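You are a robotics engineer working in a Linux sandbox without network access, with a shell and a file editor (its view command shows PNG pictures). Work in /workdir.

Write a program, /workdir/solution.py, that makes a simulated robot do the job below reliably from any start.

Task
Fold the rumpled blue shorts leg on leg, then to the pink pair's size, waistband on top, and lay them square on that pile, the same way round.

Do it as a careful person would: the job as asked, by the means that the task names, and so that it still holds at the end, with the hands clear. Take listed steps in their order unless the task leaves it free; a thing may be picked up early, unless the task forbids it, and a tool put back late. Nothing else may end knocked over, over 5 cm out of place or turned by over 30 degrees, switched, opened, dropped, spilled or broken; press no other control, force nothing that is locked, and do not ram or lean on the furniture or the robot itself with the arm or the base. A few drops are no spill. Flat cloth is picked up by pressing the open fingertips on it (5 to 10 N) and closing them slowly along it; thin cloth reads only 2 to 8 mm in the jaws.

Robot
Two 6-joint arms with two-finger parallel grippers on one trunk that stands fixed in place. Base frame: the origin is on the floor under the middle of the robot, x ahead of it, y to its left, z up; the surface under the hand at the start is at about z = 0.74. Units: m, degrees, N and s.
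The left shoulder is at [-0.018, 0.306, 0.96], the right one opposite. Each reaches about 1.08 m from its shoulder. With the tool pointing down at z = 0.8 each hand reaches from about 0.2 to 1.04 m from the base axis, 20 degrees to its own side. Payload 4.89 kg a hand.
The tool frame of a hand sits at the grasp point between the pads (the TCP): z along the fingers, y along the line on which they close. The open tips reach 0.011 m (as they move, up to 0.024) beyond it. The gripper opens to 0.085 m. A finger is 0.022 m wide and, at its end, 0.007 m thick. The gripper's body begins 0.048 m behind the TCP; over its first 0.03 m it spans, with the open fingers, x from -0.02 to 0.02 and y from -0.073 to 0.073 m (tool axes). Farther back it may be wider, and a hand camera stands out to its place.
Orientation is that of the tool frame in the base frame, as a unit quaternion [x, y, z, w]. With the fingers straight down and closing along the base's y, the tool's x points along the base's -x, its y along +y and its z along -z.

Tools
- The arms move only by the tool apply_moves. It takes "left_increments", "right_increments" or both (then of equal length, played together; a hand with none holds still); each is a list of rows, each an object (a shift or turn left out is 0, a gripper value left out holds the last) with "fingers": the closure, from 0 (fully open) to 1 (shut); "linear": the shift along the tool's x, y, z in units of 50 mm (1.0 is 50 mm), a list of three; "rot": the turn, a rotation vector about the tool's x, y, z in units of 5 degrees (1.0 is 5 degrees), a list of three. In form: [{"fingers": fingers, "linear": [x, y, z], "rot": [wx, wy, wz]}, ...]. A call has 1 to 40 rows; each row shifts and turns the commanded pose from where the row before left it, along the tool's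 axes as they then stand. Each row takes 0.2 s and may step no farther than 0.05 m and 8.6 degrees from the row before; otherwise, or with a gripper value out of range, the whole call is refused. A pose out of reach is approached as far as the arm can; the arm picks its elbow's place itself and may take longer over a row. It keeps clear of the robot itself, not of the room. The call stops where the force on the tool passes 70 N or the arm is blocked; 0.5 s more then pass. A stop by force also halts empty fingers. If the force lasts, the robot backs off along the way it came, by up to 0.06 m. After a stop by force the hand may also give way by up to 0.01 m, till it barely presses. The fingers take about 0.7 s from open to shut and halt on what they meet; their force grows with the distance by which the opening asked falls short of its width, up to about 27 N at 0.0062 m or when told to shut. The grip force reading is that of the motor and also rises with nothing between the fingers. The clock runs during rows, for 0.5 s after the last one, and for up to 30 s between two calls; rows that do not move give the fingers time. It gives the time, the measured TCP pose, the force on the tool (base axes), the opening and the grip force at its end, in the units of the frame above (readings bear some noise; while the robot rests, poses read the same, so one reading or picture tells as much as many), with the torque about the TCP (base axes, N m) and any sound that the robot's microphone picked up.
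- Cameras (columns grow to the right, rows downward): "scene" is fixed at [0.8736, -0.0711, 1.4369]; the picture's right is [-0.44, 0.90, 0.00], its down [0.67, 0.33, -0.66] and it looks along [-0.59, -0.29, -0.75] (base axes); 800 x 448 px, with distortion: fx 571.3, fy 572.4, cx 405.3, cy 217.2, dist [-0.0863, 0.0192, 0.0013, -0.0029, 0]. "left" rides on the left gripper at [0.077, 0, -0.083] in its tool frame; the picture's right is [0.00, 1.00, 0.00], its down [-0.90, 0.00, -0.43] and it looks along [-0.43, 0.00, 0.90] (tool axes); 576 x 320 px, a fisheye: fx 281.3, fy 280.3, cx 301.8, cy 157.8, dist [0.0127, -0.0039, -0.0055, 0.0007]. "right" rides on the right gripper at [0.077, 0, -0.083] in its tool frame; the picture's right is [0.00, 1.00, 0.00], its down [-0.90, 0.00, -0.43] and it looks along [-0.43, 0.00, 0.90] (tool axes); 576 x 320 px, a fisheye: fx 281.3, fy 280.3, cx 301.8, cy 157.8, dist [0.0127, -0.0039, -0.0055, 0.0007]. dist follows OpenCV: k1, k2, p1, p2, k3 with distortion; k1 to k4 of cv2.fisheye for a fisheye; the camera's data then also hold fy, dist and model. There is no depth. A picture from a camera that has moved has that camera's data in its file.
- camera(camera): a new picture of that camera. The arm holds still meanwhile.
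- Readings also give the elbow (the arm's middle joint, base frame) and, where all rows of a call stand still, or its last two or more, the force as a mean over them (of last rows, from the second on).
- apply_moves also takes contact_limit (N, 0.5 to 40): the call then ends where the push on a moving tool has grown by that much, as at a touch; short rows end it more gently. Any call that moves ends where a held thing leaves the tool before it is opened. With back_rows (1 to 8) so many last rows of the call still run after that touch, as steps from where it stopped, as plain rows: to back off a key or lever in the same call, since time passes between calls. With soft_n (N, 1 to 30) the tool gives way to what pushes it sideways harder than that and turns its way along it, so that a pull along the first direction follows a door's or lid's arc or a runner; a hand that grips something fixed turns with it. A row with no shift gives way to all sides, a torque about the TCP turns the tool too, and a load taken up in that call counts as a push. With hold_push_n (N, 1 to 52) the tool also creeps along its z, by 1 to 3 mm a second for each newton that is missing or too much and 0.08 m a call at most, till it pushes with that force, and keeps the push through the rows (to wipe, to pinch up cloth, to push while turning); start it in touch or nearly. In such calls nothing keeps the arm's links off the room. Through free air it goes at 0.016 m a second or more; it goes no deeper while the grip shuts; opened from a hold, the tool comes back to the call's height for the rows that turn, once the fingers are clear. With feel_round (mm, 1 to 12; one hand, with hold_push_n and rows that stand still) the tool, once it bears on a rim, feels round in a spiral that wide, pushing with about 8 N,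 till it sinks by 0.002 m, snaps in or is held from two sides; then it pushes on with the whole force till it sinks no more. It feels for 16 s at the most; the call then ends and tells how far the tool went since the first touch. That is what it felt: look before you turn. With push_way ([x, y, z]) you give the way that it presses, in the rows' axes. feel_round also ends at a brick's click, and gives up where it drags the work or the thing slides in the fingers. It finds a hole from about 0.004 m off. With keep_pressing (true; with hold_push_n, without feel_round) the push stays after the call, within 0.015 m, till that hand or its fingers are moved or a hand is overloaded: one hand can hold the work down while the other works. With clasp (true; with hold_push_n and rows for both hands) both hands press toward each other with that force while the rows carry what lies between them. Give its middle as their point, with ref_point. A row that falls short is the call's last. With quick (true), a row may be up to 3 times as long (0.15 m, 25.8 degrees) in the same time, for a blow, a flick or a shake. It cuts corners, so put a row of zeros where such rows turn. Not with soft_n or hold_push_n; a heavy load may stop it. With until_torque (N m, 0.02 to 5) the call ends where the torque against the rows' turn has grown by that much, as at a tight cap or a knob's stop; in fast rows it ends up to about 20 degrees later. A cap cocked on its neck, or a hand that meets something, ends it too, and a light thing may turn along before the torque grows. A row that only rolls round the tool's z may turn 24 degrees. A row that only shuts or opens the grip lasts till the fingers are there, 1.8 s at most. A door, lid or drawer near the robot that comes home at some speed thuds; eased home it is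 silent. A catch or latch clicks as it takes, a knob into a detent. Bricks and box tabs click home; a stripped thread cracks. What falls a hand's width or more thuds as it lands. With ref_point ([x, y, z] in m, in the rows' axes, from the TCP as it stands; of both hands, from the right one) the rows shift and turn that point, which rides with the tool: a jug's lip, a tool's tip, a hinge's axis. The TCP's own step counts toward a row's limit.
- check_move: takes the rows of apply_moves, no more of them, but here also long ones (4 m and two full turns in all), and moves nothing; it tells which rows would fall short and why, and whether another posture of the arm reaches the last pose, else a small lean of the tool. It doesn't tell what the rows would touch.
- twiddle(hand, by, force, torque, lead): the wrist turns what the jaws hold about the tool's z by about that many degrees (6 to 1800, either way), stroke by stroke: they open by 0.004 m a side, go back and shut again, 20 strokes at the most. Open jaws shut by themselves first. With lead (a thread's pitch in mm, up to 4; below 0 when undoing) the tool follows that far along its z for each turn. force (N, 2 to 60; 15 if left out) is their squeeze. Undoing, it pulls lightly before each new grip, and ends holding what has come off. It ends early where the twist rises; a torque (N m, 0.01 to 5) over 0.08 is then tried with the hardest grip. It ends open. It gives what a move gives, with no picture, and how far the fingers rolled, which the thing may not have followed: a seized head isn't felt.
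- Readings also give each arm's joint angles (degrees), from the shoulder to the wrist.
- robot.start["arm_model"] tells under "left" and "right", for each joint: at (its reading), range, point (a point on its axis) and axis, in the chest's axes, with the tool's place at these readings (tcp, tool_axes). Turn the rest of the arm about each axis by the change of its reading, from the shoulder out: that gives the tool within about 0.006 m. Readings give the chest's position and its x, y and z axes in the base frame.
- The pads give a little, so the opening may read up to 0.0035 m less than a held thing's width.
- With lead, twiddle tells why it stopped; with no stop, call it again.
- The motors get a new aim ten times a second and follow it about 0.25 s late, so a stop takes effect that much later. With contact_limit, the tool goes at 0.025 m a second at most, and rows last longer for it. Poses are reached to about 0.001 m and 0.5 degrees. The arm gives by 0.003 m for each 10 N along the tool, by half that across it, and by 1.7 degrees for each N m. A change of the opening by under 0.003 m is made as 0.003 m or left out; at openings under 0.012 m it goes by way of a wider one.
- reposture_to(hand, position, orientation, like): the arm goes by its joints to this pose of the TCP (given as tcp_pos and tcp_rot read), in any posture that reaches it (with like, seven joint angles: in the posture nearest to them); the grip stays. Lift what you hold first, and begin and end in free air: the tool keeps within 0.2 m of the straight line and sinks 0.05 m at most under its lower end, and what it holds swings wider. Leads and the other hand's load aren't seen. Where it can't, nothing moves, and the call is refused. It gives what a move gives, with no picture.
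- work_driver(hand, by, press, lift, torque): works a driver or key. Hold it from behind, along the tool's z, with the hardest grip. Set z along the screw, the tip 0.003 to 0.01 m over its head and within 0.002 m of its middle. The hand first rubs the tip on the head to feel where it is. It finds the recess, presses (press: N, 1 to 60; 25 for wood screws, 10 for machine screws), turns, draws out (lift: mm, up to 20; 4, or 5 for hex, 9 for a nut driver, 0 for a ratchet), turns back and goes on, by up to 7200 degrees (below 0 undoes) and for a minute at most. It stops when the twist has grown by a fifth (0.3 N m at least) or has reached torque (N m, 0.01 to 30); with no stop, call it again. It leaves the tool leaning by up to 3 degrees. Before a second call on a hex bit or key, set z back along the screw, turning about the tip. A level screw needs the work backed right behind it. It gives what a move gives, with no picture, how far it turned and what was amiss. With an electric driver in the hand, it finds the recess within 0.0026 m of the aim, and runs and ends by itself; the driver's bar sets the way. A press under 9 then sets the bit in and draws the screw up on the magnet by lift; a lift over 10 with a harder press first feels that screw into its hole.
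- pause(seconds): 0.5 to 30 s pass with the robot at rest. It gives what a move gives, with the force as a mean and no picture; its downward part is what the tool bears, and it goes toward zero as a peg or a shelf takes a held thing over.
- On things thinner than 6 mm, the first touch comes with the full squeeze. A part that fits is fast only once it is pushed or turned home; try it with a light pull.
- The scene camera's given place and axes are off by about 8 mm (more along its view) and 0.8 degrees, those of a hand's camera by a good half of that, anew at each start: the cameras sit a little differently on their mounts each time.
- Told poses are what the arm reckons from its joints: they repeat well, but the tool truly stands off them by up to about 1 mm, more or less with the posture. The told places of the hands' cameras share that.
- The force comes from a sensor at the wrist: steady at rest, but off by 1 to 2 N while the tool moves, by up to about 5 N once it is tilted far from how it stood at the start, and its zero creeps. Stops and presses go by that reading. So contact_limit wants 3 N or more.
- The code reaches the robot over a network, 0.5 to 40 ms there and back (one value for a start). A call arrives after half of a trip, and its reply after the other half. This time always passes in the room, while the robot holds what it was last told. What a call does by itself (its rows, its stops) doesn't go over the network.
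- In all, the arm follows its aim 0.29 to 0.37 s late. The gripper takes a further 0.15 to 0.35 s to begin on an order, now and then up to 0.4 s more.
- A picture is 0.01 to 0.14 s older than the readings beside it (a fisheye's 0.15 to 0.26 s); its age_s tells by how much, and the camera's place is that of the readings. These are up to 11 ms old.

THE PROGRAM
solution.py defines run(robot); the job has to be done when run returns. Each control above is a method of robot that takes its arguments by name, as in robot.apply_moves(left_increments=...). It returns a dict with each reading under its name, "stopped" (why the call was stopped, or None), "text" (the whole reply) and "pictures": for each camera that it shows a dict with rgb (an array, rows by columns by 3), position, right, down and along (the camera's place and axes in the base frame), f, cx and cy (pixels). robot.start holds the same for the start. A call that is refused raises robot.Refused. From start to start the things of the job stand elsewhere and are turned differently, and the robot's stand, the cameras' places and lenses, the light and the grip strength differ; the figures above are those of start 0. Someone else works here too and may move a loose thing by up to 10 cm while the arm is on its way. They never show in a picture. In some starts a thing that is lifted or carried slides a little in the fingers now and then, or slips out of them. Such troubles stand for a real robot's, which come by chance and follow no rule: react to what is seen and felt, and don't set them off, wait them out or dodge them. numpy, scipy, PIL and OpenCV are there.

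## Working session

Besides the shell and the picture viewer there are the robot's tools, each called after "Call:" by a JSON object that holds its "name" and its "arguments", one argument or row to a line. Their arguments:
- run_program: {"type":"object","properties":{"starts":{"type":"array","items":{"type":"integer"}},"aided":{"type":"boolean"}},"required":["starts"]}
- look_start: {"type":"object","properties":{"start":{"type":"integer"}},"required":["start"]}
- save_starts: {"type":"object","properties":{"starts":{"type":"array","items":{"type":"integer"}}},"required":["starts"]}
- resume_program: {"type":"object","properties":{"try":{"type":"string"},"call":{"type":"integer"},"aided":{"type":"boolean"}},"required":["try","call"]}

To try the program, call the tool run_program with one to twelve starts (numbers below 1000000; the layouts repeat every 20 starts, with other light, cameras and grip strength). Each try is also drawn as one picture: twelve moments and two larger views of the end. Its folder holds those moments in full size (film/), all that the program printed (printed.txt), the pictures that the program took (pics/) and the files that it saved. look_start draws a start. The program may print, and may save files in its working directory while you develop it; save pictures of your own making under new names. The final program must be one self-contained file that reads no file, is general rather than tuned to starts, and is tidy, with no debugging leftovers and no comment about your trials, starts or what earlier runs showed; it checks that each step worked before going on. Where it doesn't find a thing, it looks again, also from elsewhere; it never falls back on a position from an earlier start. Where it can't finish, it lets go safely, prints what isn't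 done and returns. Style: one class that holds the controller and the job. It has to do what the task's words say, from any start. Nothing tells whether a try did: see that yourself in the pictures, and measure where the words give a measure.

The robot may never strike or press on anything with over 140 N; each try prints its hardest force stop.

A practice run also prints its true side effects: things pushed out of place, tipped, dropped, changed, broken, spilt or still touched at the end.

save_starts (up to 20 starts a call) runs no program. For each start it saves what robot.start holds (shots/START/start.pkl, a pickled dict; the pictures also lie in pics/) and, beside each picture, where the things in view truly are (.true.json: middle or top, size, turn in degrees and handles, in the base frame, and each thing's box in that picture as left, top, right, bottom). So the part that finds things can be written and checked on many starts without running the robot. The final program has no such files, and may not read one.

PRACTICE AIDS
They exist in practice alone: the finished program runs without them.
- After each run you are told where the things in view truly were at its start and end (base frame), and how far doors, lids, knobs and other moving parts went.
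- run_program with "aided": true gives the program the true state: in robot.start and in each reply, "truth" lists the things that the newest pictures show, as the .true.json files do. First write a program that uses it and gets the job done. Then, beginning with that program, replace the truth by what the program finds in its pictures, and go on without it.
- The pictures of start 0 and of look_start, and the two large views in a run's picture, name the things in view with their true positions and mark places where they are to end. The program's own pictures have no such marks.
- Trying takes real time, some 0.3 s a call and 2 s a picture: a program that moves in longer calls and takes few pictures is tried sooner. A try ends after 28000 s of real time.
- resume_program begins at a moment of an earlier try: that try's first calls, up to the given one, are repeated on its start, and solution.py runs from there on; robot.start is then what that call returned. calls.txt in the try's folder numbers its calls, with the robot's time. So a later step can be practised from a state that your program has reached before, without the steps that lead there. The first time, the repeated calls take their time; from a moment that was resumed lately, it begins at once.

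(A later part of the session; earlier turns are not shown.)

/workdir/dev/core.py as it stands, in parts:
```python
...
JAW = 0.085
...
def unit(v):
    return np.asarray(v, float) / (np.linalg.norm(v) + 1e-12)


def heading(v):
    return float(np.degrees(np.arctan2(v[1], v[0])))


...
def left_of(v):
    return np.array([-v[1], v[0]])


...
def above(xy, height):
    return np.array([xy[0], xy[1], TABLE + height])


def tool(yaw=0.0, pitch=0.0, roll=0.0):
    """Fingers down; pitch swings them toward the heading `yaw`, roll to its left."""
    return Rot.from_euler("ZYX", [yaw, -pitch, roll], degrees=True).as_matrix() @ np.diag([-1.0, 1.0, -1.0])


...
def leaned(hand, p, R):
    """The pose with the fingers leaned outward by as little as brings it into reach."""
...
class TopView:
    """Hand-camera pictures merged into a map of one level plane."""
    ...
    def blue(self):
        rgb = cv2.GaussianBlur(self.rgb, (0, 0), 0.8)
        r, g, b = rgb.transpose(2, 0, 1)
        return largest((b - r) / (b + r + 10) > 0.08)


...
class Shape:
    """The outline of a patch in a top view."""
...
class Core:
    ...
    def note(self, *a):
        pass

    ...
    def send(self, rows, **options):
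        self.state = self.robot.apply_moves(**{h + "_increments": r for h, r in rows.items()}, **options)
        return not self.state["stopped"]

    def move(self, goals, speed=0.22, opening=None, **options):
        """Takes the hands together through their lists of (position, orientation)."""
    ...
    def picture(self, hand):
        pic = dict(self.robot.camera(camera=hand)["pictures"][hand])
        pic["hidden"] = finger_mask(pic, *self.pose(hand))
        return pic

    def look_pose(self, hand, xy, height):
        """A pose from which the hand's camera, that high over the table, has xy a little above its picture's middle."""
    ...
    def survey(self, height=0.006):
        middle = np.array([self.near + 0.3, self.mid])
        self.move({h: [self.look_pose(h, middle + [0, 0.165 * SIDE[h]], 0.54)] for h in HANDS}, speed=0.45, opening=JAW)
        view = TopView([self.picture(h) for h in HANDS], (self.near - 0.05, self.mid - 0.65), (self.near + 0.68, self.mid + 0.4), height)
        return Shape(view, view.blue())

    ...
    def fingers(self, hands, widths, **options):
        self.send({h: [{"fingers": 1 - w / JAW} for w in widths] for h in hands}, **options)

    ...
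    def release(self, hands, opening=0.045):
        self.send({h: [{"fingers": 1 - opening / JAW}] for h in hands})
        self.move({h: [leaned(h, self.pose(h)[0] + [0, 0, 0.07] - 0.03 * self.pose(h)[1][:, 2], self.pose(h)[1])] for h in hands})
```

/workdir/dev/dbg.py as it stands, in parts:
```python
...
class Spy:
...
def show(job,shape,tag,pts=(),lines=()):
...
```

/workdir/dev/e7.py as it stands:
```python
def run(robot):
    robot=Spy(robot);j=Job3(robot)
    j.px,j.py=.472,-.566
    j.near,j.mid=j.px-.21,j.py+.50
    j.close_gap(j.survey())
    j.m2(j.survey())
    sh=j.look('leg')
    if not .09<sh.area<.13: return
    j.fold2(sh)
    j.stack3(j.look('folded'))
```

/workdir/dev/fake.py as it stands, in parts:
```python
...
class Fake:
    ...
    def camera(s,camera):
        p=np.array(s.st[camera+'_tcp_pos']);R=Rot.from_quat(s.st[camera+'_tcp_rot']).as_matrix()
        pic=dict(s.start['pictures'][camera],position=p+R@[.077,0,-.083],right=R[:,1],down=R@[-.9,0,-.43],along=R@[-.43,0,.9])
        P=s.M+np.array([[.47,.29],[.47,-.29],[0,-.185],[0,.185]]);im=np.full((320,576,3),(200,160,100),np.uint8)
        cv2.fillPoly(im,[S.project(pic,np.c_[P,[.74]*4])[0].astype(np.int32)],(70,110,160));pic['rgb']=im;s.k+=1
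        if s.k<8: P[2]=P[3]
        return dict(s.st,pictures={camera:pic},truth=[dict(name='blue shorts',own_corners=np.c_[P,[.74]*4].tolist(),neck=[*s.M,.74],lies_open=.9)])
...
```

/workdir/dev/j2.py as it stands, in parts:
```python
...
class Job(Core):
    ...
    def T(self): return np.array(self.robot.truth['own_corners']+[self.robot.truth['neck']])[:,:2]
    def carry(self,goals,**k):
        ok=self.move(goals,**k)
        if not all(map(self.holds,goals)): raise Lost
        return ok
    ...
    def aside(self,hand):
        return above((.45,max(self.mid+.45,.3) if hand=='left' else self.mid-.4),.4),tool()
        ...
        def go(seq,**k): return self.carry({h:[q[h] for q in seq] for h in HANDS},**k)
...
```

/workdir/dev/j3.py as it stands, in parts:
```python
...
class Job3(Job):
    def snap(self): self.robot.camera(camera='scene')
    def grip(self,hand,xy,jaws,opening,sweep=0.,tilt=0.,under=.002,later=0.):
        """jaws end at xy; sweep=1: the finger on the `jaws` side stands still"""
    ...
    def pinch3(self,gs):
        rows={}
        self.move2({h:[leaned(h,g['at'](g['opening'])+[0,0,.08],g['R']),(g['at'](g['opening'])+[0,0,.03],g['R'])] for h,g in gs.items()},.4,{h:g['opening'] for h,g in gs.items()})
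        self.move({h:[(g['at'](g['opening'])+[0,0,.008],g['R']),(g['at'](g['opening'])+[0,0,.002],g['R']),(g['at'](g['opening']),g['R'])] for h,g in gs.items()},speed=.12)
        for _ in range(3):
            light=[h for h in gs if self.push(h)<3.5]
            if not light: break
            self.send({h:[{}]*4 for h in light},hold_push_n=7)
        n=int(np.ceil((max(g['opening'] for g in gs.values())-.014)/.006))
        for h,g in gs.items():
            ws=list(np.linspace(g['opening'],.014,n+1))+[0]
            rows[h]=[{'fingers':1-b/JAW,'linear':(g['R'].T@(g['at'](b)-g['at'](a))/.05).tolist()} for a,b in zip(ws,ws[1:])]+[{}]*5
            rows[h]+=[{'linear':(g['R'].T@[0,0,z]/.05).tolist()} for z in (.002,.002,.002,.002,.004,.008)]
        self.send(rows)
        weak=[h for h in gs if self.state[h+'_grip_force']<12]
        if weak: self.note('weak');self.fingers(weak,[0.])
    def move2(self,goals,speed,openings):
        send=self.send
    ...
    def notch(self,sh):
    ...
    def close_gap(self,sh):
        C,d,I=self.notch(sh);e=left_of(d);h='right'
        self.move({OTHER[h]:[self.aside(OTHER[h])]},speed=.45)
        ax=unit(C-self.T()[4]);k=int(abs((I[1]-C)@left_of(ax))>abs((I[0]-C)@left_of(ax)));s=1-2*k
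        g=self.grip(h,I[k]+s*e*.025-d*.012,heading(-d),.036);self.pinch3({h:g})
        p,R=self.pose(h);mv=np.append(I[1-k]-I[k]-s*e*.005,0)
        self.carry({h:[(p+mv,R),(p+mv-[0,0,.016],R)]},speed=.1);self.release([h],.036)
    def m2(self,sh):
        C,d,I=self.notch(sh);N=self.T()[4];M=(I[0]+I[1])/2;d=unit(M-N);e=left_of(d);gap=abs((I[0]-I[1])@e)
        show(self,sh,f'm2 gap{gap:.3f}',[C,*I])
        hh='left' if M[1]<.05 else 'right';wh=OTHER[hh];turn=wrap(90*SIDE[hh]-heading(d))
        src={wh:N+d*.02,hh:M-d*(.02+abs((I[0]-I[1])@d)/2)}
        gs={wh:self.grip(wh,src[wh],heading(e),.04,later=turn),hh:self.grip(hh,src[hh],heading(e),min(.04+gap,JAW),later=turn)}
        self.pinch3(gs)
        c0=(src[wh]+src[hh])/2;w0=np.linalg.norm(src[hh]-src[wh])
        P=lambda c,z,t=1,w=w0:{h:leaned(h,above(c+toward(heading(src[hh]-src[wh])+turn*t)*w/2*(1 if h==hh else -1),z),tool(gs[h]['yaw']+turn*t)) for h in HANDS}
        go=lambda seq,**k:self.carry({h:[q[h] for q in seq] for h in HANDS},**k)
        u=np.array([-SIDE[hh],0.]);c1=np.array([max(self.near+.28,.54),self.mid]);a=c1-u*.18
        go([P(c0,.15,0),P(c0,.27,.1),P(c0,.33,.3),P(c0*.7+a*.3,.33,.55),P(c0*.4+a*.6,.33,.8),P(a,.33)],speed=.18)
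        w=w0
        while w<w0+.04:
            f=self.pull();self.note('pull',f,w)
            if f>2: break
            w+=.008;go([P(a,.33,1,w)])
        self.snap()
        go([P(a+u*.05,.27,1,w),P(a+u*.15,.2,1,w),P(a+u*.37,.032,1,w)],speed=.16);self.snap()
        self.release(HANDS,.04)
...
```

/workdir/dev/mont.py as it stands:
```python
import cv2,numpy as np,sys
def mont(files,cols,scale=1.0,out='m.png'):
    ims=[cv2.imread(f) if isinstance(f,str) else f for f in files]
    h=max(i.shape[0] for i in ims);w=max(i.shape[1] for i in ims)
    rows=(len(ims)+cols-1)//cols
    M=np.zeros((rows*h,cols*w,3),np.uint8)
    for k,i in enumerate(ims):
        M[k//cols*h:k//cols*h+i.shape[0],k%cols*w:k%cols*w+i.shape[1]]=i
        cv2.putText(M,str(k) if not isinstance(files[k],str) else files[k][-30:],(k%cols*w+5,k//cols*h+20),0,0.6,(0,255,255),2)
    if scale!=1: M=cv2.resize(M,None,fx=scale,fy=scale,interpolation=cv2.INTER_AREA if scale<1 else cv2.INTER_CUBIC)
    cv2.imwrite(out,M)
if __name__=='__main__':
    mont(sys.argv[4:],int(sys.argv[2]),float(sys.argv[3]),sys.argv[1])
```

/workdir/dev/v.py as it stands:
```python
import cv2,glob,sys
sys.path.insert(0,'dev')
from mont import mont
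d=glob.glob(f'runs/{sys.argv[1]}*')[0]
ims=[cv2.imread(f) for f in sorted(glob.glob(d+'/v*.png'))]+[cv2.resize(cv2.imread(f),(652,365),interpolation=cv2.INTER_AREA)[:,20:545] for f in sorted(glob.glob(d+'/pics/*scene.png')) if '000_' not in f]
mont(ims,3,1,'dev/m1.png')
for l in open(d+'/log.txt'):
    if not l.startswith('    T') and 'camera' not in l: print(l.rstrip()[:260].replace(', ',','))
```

```bash
cd /workdir && cat runs/013*/g.txt
```

```text
empty(1.9) 0.0/29 0.0/28 | 
B [7, 4] close(3.2) 11.3/36 4.4/36 | lift(1.3) 9.2/30 3.9/35 | r4(1.4) 9.2/30 3.9/36 | rw(2.2) 8.7/33 3.7/36 | lift(1.8) 8.7/34 3.7/37 | 
C [6, 6] close(3.2) 13.6/9 11.3/0 | shut(6.5) 8.7/34 2.8/7 | lift(1.3) 8.0/32 2.8/7 | r4(2.0) 7.6/36 2.1/35 | rw(2.0) 7.1/30 2.3/35 | lift(1.8) 7.1/30 2.3/36 | 
D [6, 6] close(3.2) 9.2/14 7.1/5 | shut(6.5) 8.7/12 6.9/4 | lift(1.8) 7.6/8 3.2/36 | r4(2.5) 6.0/36 3.2/36 | rw(1.4) 6.0/36 3.2/36 | lift(1.8) 6.0/36 3.2/36 | 
A [4, 6] close(8.8) 8.0/26 7.1/14 | lift(1.8) 6.4/20 4.8/36 | r4(1.9) 6.4/20 4.8/36 | rw(1.4) 6.0/36 4.8/35 | lift(2.0) 5.5/36 4.4/36 | 
empty(1.9) 0.0/16 0.0/12 | 
A [6, 4] close(8.1) 9.7/20 6.0/5 | lift(2.0) 8.4/17 3.2/21 | r4(1.6) 8.0/21 3.2/21 | rw(1.9) 7.1/17 3.2/21 | lift(1.9) 7.1/17 3.2/21 | 
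B [5, 4] close(3.6) 11.6/19 3.6/21 | lift(1.3) 9.9/16 3.2/21 | r4(2.0) 9.9/16 3.2/21 | rw(1.9) 8.4/17 3.2/21 | lift(1.9) 8.4/17 2.8/21 | 
C [4, 5] close(3.6) 14.0/6 13.6/4 | shut(3.0) 9.7/21 4.8/16 | lift(1.3) 8.8/20 4.3/16 | r4(1.9) 8.4/20 4.3/21 | rw(1.9) 8.8/8 3.6/21 | lift(1.9) 8.8/8 3.2/20 | 
D [5, 9] close(4.0) 9.7/12 13.6/15 | shut(3.4) 8.8/20 11.2/19 | lift(1.3) 7.1/17 9.9/18 | r4(1.5) 7.1/17 9.9/17 | rw(1.8) 7.1/15 7.6/19 | lift(2.0) 7.1/15 7.6/19 | 
empty(1.9) 0.0/19 0.0/20 | 
C [6, 5] close(3.2) 16.4/13 13.3/5 | shut(6.4) 12.1/23 8.2/11 | lift(1.2) 10.9/21 4.7/4 | r4(6.2) 10.9/21 4.7/3 | rw(2.2) 10.5/22 3.5/24 | lift(1.9) 10.1/21 3.5/24 | 
D [6, 5] close(2.7) 12.5/18 10.1/10 | shut(6.5) 10.1/23 3.1/8 | lift(1.2) 9.7/22 2.7/7 | r4(1.8) 9.7/22 2.3/24 | rw(1.8) 9.4/24 2.3/24 | lift(1.8) 9.4/24 2.3/24 | 
A [6, 5] close(4.7) 8.2/20 4.3/23 | lift(1.2) 7.4/19 3.9/24 | r4(1.6) 7.4/18 3.5/24 | rw(2.0) 7.4/16 2.7/23 | lift(2.0) 7.0/16 2.7/23 | 
B [6, 6] close(2.8) 5.5/16 10.5/24 | lift(1.8) 4.3/24 9.7/22 | r4(1.8) 4.3/24 9.7/22 | rw(2.4) 4.3/23 9.7/23 | lift(1.8) 4.3/24 9.7/23 | 
empty(1.8) 0.0/35 0.0/36 | 
D [6, 6] close(3.1) 9.1/16 8.0/8 | shut(3.2) 7.3/40 3.8/45 | lift(1.3) 7.3/39 3.8/46 | r4(1.5) 7.3/45 3.5/45 | rw(1.8) 7.3/45 3.5/45 | lift(1.9) 6.6/45 3.5/45 | 
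A [6, 6] close(4.6) 10.1/40 7.3/37 | lift(1.4) 8.8/35 6.6/33 | r4(1.5) 8.4/45 6.6/33 | rw(2.6) 6.6/28 6.3/29 | lift(2.0) 6.6/27 6.3/29 | 
B [5, 6] close(2.9) 8.0/30 6.6/26 | lift(1.3) 7.3/26 6.3/25 | r4(1.5) 7.3/26 6.3/25 | rw(2.5) 6.6/27 5.6/45 | lift(1.9) 6.6/27 5.6/45 | 
C [5, 6] close(3.4) 11.9/4 11.9/2 | shut(6.7) 3.5/45 6.6/22 | lift(1.3) 3.5/45 5.9/20 | r4(6.3) 3.5/45 5.9/19 | rw(1.5) 3.5/45 5.3/45 | lift(2.0) 3.5/45 5.3/45 | 
empty(1.7) 0.0/19 0.0/19 | 
A [7, 5] close(7.7) 13.6/21 7.3/7 | lift(1.3) 10.8/15 5.5/4 | r4(6.3) 9.9/22 5.5/3 | rw(1.5) 9.9/23 4.0/22 | lift(1.9) 9.9/22 4.0/23 | 
B [6, 6] close(5.7) 10.3/23 3.3/8 | lift(1.3) 8.8/21 2.4/6 | r4(1.9) 8.8/23 2.4/22 | rw(1.9) 7.7/22 2.4/23 | lift(1.9) 7.7/21 2.4/23 | 
C [6, 5] close(3.6) 12.8/3 11.7/5 | shut(6.6) 8.8/13 6.4/15 | lift(1.9) 7.7/10 4.4/23 | r4(6.3) 7.7/10 3.5/23 | rw(2.1) 7.3/13 3.5/23 | lift(2.0) 7.3/13 3.5/24 | 
D [6, 6] close(3.0) 9.2/8 7.9/7 | shut(7.9) 7.9/3 7.9/3 | lift(1.3) 7.7/2 7.9/2 | r4(1.9) 5.3/23 5.3/23 | rw(1.7) 5.3/22 5.3/23 | lift(1.9) 5.3/24 5.3/23 | 
empty(1.9) 0.0/18 0.0/17 | 
B [7, 5] close(2.5) 7.6/14 6.9/19 | lift(2.0) 6.4/12 4.1/22 | r4(6.3) 6.4/11 4.1/23 | rw(1.5) 5.6/23 4.1/23 | lift(1.9) 5.2/23 4.1/22 | 
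C [6, 7] close(4.2) 13.2/3 12.0/3 | shut(6.6) 8.8/15 4.1/8 | lift(1.3) 7.1/11 4.1/7 | r4(6.3) 7.1/11 3.2/22 | rw(1.5) 6.0/22 3.2/22 | lift(1.9) 6.0/23 3.2/23 | 
D [5, 6] close(3.7) 10.8/12 6.9/5 | shut(6.7) 8.4/23 6.4/3 | lift(2.0) 7.6/22 3.2/23 | r4(1.7) 7.6/22 3.2/23 | rw(1.5) 6.9/23 2.8/23 | lift(1.9) 6.9/23 2.8/23 | 
A [6, 5] close(3.9) 7.1/19 7.1/13 | lift(1.3) 6.9/18 6.4/10 | r4(6.3) 6.9/18 6.4/11 | rw(1.3) 6.4/23 5.6/23 | lift(1.9) 6.4/23 5.6/22 | 
```

```bash
cd /workdir
python3 - <<'E'
s=open('dev/j3.py').read()
s=s.replace("""        weak=[h for h in gs if self.state[h+'_grip_force']<12]
        if weak: self.note('weak');self.fingers(weak,[0.])
""","""        for _ in range(2):
            weak=[h for h in gs if self.state[h+'_grip_force']<12]
            if weak: self.send({h:[{'fingers':1-(self.state[h+'_grip_width']+.003)/JAW},{'fingers':1.}] for h in weak})
""")
s=s.replace("speed=.1);self.release([h],.036)","speed=.1);self.release([h],.036);return I[1-k]+s*e*.003")
s=s.replace("def m2(self,sh):\n        C,d,I=self.notch(sh);N=self.T()[4];M=(I[0]+I[1])/2;","def m2(self,sh,M):\n        C=M;I=[M,M];N=self.T()[4];")
s=s.replace("min(.04+gap,JAW)","min(.05+gap,JAW)").replace("I[1-k]-I[k]-s*e*.005","I[1-k]-I[k]-s*e*.008").replace("-.014)/.006","-.014)/.008")
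s=s.replace("w=w0\n        while","w=w0+.01;go([P(a,.33,1,w)])\n        while").replace("if f>2: break","if f>1.6: break")
open('dev/j3.py','w').write(s)
E
sed -i 's/    j.close_gap(j.survey())/    M=j.close_gap(j.survey())/; s/j.m2(j.survey())/j.m2(j.survey(),M)/; s/if not .09<sh.area<.13/if not .09<sh.area<.13 or np.linalg.norm(j.T()[0]-j.T()[1])>.06/' dev/e7.py
cat dev/core.py dev/dbg.py dev/j2.py dev/j3.py dev/e7.py > solution.py
```

```text
(no output)
```

Call:
{"name": "resume_program", "arguments": {
  "try": "010_start2",
  "call": 69,
  "aided": true
}}

```text
start 2: the program crashed; ended at 217 s after 55 calls; force stops 0; side effects: none; picture: runs/014_start2/film.png
truly, at the start (base frame, m): blue shorts middle [0.498, -0.071, 0.762], its own corners (two of the hem, then the upper outer ends) [[0.49, -0.089, 0.741], [0.55, 0.008, 0.741], [0.418, -0.067, 0.778], [0.595, -0.037, 0.741]], the middle of its top edge [0.542, -0.026, 0.741], 28% lying open; white miniature middle [0.519, 0.307, 0.768], turned -84.0 degrees; orange miniature middle [0.583, 0.307, 0.768], turned -95.0 degrees; teal miniature middle [0.455, 0.307, 0.768], turned -86.0 degrees; folded pink shorts middle [0.472, -0.566, 0.764], turned -89.0 degrees; red miniature middle [0.519, 0.371, 0.768], turned -89.0 degrees; blue miniature middle [0.583, 0.371, 0.768], turned -87.0 degrees; purple miniature middle [0.455, 0.371, 0.768], turned -91.0 degrees; folded grey shorts middle [0.454, -0.58, 0.748], turned -91.0 degrees; ribboned lid middle [0.352, 0.37, 0.769], turned 0.0 degrees; pink miniature middle [0.519, 0.435, 0.768], turned -94.0 degrees; green miniature middle [0.583, 0.435, 0.768], turned -92.0 degrees; yellow miniature middle [0.455, 0.435, 0.768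], turned -96.0 degrees
truly, at the end (base frame, m): blue shorts middle [0.431, 0.103, 0.754], its own corners (two of the hem, then the upper outer ends) [[0.56, 0.201, 0.768], [0.566, 0.186, 0.742], [0.394, 0.202, 0.795], [0.443, 0.277, 0.751]], the middle of its top edge [0.321, 0.166, 0.791], 28% lying open; teal miniature middle [0.455, 0.307, 0.768], turned -86.0 degrees; white miniature middle [0.519, 0.307, 0.768], turned -84.0 degrees; orange miniature middle [0.583, 0.307, 0.768], turned -95.0 degrees; purple miniature middle [0.455, 0.371, 0.768], turned -91.0 degrees; ribboned lid middle [0.352, 0.37, 0.769], turned 0.0 degrees; yellow miniature middle [0.455, 0.435, 0.768], turned -96.0 degrees; red miniature middle [0.519, 0.371, 0.768], turned -89.0 degrees; pink miniature middle [0.519, 0.435, 0.768], turned -94.0 degrees; blue miniature middle [0.583, 0.371, 0.768], turned -87.0 degrees; green miniature middle [0.583, 0.435, 0.768], turned -92.0 degrees
Traceback (most recent call last):
  File "solution.py", line 571, in run
    j.stack3(j.look('folded'))
    ~~~~~~~~^^^^^^^^^^^^^^^^^^
  File "solution.py", line 553, in stack3
    self.carry({h:[leaned(h,above(p[:2]+d*.03,.12),g['R']),leaned(h,above(p[:2]+d*.13,.34),g['R']),leaned(h,above(end+[.3,0],.35),R)]},speed=.15)
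    ~~~~~~~~~~^^^^^^^^^^^^^^^^^^^^^^^^^^^^^^^^^^^^^^^^^^^^^^^^^^^^^^^^^^^^^^^^^^^^^^^^^^^^^^^^^^^^^^^^^^^^^^^^^^^^^^^^^^^^^^^^^^^^^^^^^^^^^^^^^^^
  File "solution.py", line 293, in carry
    if not all(map(self.holds,goals)): raise Lost
                                       ^^^^^^^^^^
<run_path>.Lost
```

```bash
cd /workdir && python3 dev/v.py 014
```

```text
[1 t=120.0 r=0] left=1 right=1 quick=True | l [0.578,0.099,1.176] F[-0.4,-0.2,-0.1] w85.0 g0 | r [0.578,-0.231,1.176] F[-0.2,0.9,0.1] w84.6 g0
[4 t=121.6 r=3] left=4 quick=True | l [0.449,0.384,1.141] F[0.3,-1.3,0.3] w85.0 g0
[5 t=123.6 r=5] right=7 quick=True | r [0.792,-0.103,0.794] F[-0.4,0.5,1.2] w35.9 g0
[6 t=124.8 r=7] right=3 | r [0.793,-0.103,0.765] F[-0.4,0.1,2.5] w35.9 g1
[7 t=126.2 r=11] right=4 hold_push_n=7 | r [0.793,-0.103,0.765] F[-0.7,0.1,6.3] w36.3 g0
[8 t=135.7 r=36] right=15 | r [0.792,-0.103,0.784] F[-0.3,-0.2,0.0] w2.0 g24
[9 t=137.5 r=44] right=6 | r [0.787,-0.019,0.77] F[-0.7,-0.7,4.6] w2.3 g24
[10 t=138.9 r=49] right=1 | r [0.786,-0.019,0.767] F[0.1,0.6,0.3] w36.3 g0
[11 t=140.2 r=53] right=3 | r [0.786,-0.019,0.867] F[-0.2,0.6,0.1] w36.3 g0
[12 t=142.8 r=55] left=6 right=6 quick=True | l [0.577,0.1,1.178] F[0.0,-0.6,0.0] w85.0 g0 | r [0.576,-0.231,1.175] F[0.2,0.6,0.9] w85.0 g0
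[15 t=145.8 r=59] right=7 left=7 quick=True | l [0.777,-0.01,0.791] F[-0.7,0.0,0.2] w49.9 g0 | r [0.367,-0.055,0.794] F[-0.4,0.6,0.6] w39.8 g0
[16 t=147.1 r=62] right=3 left=3 | l [0.779,-0.007,0.764] F[-0.7,-0.2,2.2] w50.3 g0 | r [0.366,-0.054,0.765] F[0.5,-0.2,4.4] w40.2 g1
[17 t=148.6 r=66] left=4 hold_push_n=7 | l [0.779,-0.007,0.763] F[-1.3,0.5,6.5] w50.7 g1
[18 t=160.6 r=116] right=17 left=17 | l [0.779,-0.007,0.782] F[-0.6,-0.8,0.3] w4.3 g5 | r [0.366,-0.054,0.785] F[-0.2,0.4,0.0] w3.9 g24
[19 t=162.0 r=121] left=2 | l [0.779,-0.007,0.782] F[-0.3,-0.6,-0.2] w3.5 g24
[20 t=168.1 r=146] left=23 right=23 | l [0.723,0.142,1.07] F[-0.3,-0.3,-0.8] w3.5 g24 | r [0.723,-0.273,1.069] F[-0.1,0.7,-1.1] w3.9 g23
[21 t=169.0 r=149] left=1 right=1 | l [0.723,0.146,1.07] F[0.0,-2.2,-0.8] w3.5 g24 | r [0.722,-0.278,1.071] F[-0.3,1.6,-0.8] w3.9 g24
[22 t=170.0 r=153] left=2 right=2 | l [0.722,0.146,1.07] F[-0.2,-1.5,-0.6] w3.5 g23 | r [0.722,-0.278,1.071] F[-0.3,1.6,-0.9] w3.9 g24
  # pull 1.58 0.42495518915283076
[23 t=170.8 r=157] left=1 right=1 | l [0.722,0.15,1.07] F[-0.5,-2.4,-0.5] w3.5 g24 | r [0.722,-0.282,1.07] F[0.0,2.4,-1.2] w3.9 g24
[24 t=171.9 r=161] left=2 right=2 | l [0.722,0.151,1.07] F[-0.4,-2.4,-0.6] w3.5 g24 | r [0.722,-0.282,1.07] F[-0.3,2.2,-1.3] w3.9 g24
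  # pull 2.235 0.43295518915283077
[26 t=175.7 r=183] left=16 right=16 | l [0.352,0.15,0.776] F[2.1,-1.4,8.4] w3.5 g24 | r [0.353,-0.282,0.773] F[0.6,0.8,3.7] w3.9 g24
[28 t=178.8 r=196] left=1 right=1 | l [0.351,0.15,0.778] F[-0.2,-1.0,0.6] w41.0 g0 | r [0.353,-0.282,0.774] F[0.2,0.0,0.4] w40.2 g0
[29 t=180.9 r=202] left=3 right=3 | l [0.352,0.15,0.874] F[0.2,-0.3,0.8] w41.0 g0 | r [0.354,-0.283,0.871] F[-0.5,0.0,0.6] w40.2 g0
[30 t=183.7 r=204] left=6 right=6 quick=True | l [0.577,0.096,1.175] F[0.3,0.4,-0.4] w85.0 g0 | r [0.578,-0.232,1.175] F[-0.1,0.2,0.5] w85.0 g0
[33 t=185.2 r=207] left=4 quick=True | l [0.45,0.384,1.14] F[-0.3,-0.9,1.4] w85.0 g0
[34 t=187.2 r=209] right=6 quick=True | r [0.447,-0.289,0.794] F[-0.5,0.0,0.6] w45.2 g0
[35 t=188.4 r=213] right=3 | r [0.449,-0.291,0.765] F[-1.1,-0.2,6.1] w46.0 g1
[36 t=192.2 r=233] right=16 | r [0.445,-0.269,0.783] F[-0.3,0.5,-0.2] w3.5 g24
[38 t=195.6 r=247] right=14 | r [0.407,-0.027,1.0] F[-0.5,-0.2,-0.7] w3.1 g24
[40 t=199.1 r=261] right=14 | r [0.369,0.22,0.782] F[-0.5,0.7,2.2] w3.1 g24
[41 t=200.5 r=266] right=1 | r [0.369,0.22,0.781] F[-0.3,0.4,0.5] w40.6 g0
[42 t=201.7 r=271] right=3 | r [0.369,0.22,0.881] F[-0.3,0.0,-0.4] w40.6 g0
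[43 t=203.9 r=274] left=7 right=7 quick=True | l [0.578,0.098,1.174] F[0.4,0.5,-0.7] w85.0 g0 | r [0.578,-0.231,1.176] F[0.1,0.4,0.4] w84.6 g0
[46 t=205.4 r=277] left=4 quick=True | l [0.45,0.384,1.14] F[0.5,-0.9,0.5] w85.0 g0
[47 t=208.2 r=279] right=13 quick=True | r [0.473,-0.047,0.894] F[-0.1,0.1,0.7] w62.8 g0 right hand out of reach,approached as far as the arm can: row 11 (row 11: joint 6 at its end (1 is at the shoulder); short by 0.03 m and 13.0 degrees
[48 t=209.1 r=280] right=8 | r [0.474,-0.048,0.891] F[-0.1,0.1,0.6] w62.8 g0 right hand out of reach,approached as far as the arm can: row 1 (row 1: joint 6 at its end (1 is at the shoulder); short by 0.019 m and 4.0 degrees)
[49 t=210.5 r=281] right=4 hold_push_n=7 | r [0.473,-0.046,0.882] F[0.4,0.5,0.8] w62.8 g0
[50 t=211.9 r=281] right=4 hold_push_n=7 | r [0.474,-0.045,0.873] F[-0.4,0.3,0.8] w62.8 g0
[51 t=213.3 r=282] right=4 hold_push_n=7 | r [0.473,-0.044,0.864] F[0.0,0.4,0.8] w62.8 g0
[52 t=214.5 r=283] right=18 | r [0.47,-0.039,0.867] F[-0.2,-0.1,0.2] w38.2 g0 right hand out of reach,approached as far as the arm can: row 3 (row 3: joint 6 at its end (1 is at the shoulder); short by 0.006 m and 1.0 degrees)
[53 t=216.1 r=284] right=2 | r [0.47,-0.039,0.867] F[0.1,0.1,0.6] w0.0 g17
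[55 t=217.0 r=286] right=38 | r [0.47,-0.039,0.867] F[-0.1,-0.3,0.4] w0.0 g17 right hand out of reach,approached as far as the arm can: row 1 (row 1: joint 6 at its end (1 is at the shoulder); short by 0.022 m and 7.0 degrees)
```

View /workdir/dev/m1.png

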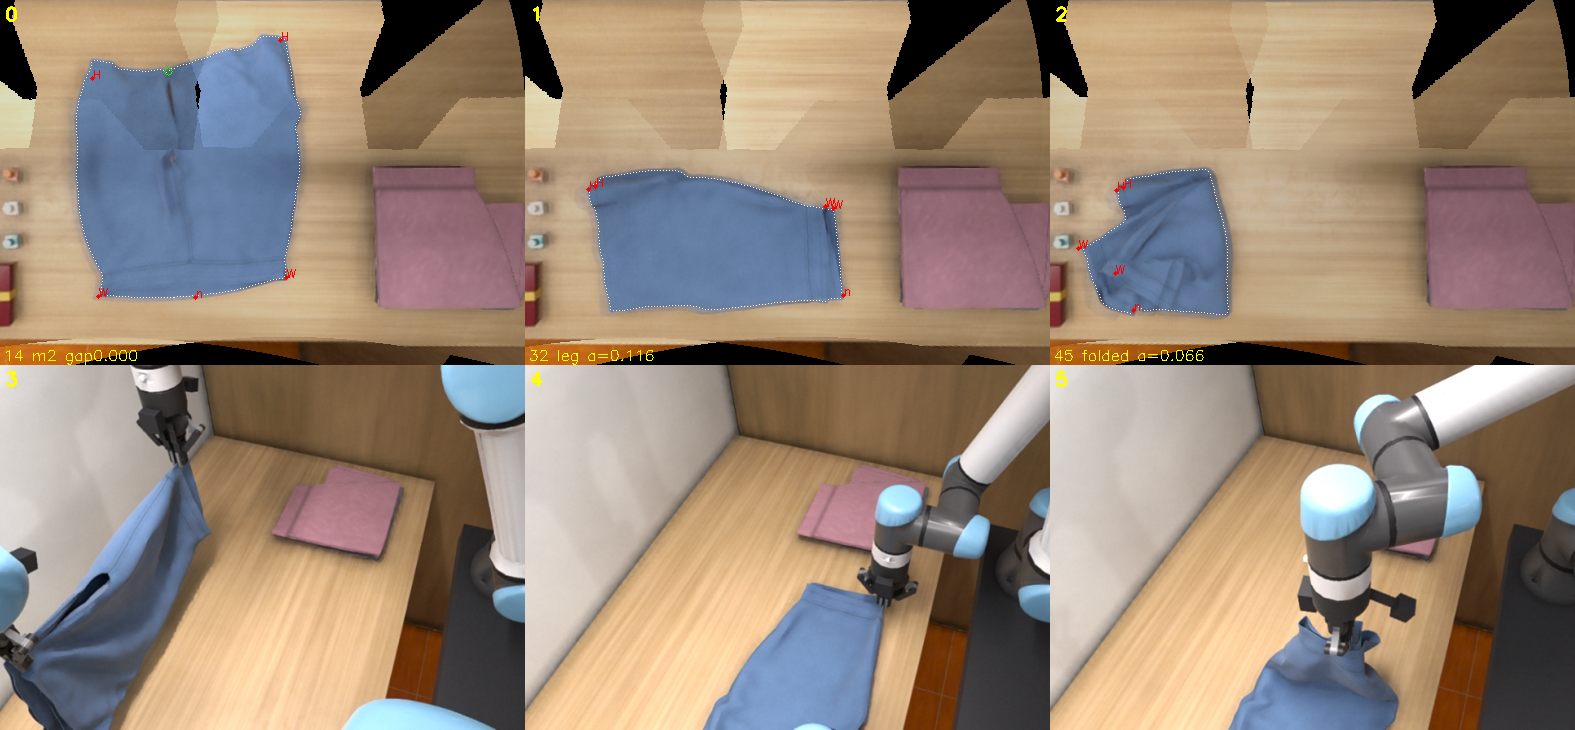

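```bash
cd /workdir
sed -n '95,102p' runs/014_start2/calls.txt
cat > dev/e9.py <<'E'
def run(robot):
    robot=Spy(robot);j=Job3(robot)
    j.px,j.py=.472,-.566
    j.near,j.mid=j.px-.21,j.py+.50
    sh=j.survey();N=j.T()[4]
    o=sh.outline[(sh.outline[:,0]<N[0]+.03)&(sh.outline[:,1]>N[1]+.03)&(sh.outline[:,1]<N[1]+.26)]
    d=unit([np.polyfit(o[:,1],o[:,0],1)[0],1]);e=-left_of(d);N=N+e*((o.mean(0)-N)@e)
    m=N+d*.275+e*.135;show(j,sh,'strip',[m,N])
    h='right';j.move({'left':[j.aside('left')]},speed=.45)
    g=j.grip(h,m,heading(d),.065,under=.004);j.pinch3({h:g});robot.camera(camera=h)
    p=g['p'];R=tool(g['yaw']-heading(d));end=np.array([j.px-.137+.02,j.py+.153-.135])
    j.carry({h:[(above(m,.15),g['R'])]},speed=.15);j.snap()
    j.carry({h:[(above(m,.34),g['R'])]},speed=.15);j.snap()
    j.carry({h:[leaned(h,above(end+[.3,0],.35),R)]},speed=.15);j.snap()
    j.carry({h:[leaned(h,above(end+[.29,0],.31),R),(above(end+[.14,0],.17),R),(above(end,.075),R)]},speed=.12)
    j.release([h],.05)
    j.move({h:[j.look_pose(h,(j.px+.04,j.py+.1),.45)]},speed=.45,opening=JAW)
    view=TopView([j.picture(h)],(j.near-.05,j.mid-.75),(j.near+.68,j.mid+.3),.04)
    show(j,Shape(view,view.blue()),'end');j.snap()
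E
cat dev/core.py dev/dbg.py dev/j2.py dev/j3.py dev/e9.py > solution.py
```

```text
95 175.7 s apply_moves
96 175.8 s camera
97 178.8 s apply_moves
98 180.9 s apply_moves
99 183.7 s apply_moves
100 183.7 s camera
101 183.7 s camera
102 185.2 s apply_moves
```

Call:
{"name": "resume_program", "arguments": {
  "try": "014_start2",
  "call": 99,
  "aided": true
}}

```text
start 2: the program ran to its end; ended at 213 s after 20 calls; force stops 0; side effects: none; picture: runs/015_start2/film.png
truly, at the start (base frame, m): blue shorts middle [0.498, -0.071, 0.762], its own corners (two of the hem, then the upper outer ends) [[0.49, -0.089, 0.741], [0.55, 0.008, 0.741], [0.418, -0.067, 0.778], [0.595, -0.037, 0.741]], the middle of its top edge [0.542, -0.026, 0.741], 28% lying open; white miniature middle [0.519, 0.307, 0.768], turned -84.0 degrees; orange miniature middle [0.583, 0.307, 0.768], turned -95.0 degrees; teal miniature middle [0.455, 0.307, 0.768], turned -86.0 degrees; folded pink shorts middle [0.472, -0.566, 0.764], turned -89.0 degrees; red miniature middle [0.519, 0.371, 0.768], turned -89.0 degrees; blue miniature middle [0.583, 0.371, 0.768], turned -87.0 degrees; purple miniature middle [0.455, 0.371, 0.768], turned -91.0 degrees; folded grey shorts middle [0.454, -0.58, 0.748], turned -91.0 degrees; ribboned lid middle [0.352, 0.37, 0.769], turned 0.0 degrees; pink miniature middle [0.519, 0.435, 0.768], turned -94.0 degrees; green miniature middle [0.583, 0.435, 0.768], turned -92.0 degrees; yellow miniature middle [0.455, 0.435, 0.768], turned -96.0 degrees
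truly, at the end (base frame, m): blue shorts middle [0.462, -0.538, 0.787], its own corners (two of the hem, then the upper outer ends) [[0.562, -0.661, 0.796], [0.552, -0.646, 0.774], [0.601, -0.603, 0.785], [0.566, -0.619, 0.781]], the middle of its top edge [0.603, -0.441, 0.773], 25% lying open; folded pink shorts middle [0.472, -0.566, 0.764], turned -89.0 degrees; folded grey shorts middle [0.454, -0.58, 0.748], turned -91.0 degrees; purple miniature middle [0.455, 0.371, 0.768], turned -91.0 degrees; ribboned lid middle [0.352, 0.37, 0.769], turned 0.0 degrees; yellow miniature middle [0.455, 0.435, 0.768], turned -96.0 degrees; red miniature middle [0.519, 0.371, 0.768], turned -89.0 degrees; teal miniature middle [0.455, 0.307, 0.768], turned -86.0 degrees; pink miniature middle [0.519, 0.435, 0.768], turned -94.0 degrees; white miniature middle [0.519, 0.307, 0.768], turned -84.0 degrees; blue miniature middle [0.583, 0.371, 0.768], turned -87.0 degrees; green miniature middle [0.583, 0.435, 0.768], turned -92.0 degrees; orange miniature middle [0.583, 0.307, 0.768], turned -95.0 degrees
```

```bash
cd /workdir && python3 dev/v.py 015
```

```text
[1 t=184.5 r=0] left=1 right=1 quick=True | l [0.578,0.099,1.176] F[-0.1,-0.2,-0.1] w85.0 g0 | r [0.577,-0.231,1.176] F[0.1,0.5,0.4] w85.0 g0
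[4 t=186.0 r=3] left=4 quick=True | l [0.448,0.384,1.14] F[0.5,-0.9,0.3] w85.0 g0
[5 t=188.2 r=4] right=7 quick=True | r [0.456,-0.017,0.791] F[0.0,-0.1,-0.1] w65.1 g0
[6 t=189.4 r=8] right=3 | r [0.456,-0.016,0.762] F[-0.3,-0.9,3.9] w65.5 g1
[7 t=195.0 r=30] right=19 | r [0.455,-0.017,0.788] F[-0.2,0.1,-0.8] w7.4 g20
[9 t=196.5 r=38] right=4 | r [0.456,-0.017,0.891] F[-0.2,0.0,-2.1] w7.4 g20
[11 t=198.6 r=48] right=7 | r [0.456,-0.017,1.08] F[-0.1,-0.4,-2.8] w7.4 g20
[13 t=203.1 r=67] right=19 | r [0.655,-0.548,1.09] F[-0.1,0.6,-1.7] w6.6 g19
[15 t=207.6 r=97] right=19 | r [0.356,-0.547,0.815] F[3.4,0.2,2.8] w7.0 g20
[16 t=209.4 r=110] right=1 | r [0.356,-0.547,0.815] F[-0.3,-0.5,-0.1] w50.3 g0
[17 t=210.6 r=116] right=3 | r [0.355,-0.548,0.914] F[0.0,-0.1,-0.6] w50.3 g0
[18 t=212.4 r=117] right=6 quick=True | r [0.532,-0.467,1.086] F[-0.6,0.7,0.7] w85.0 g0
```

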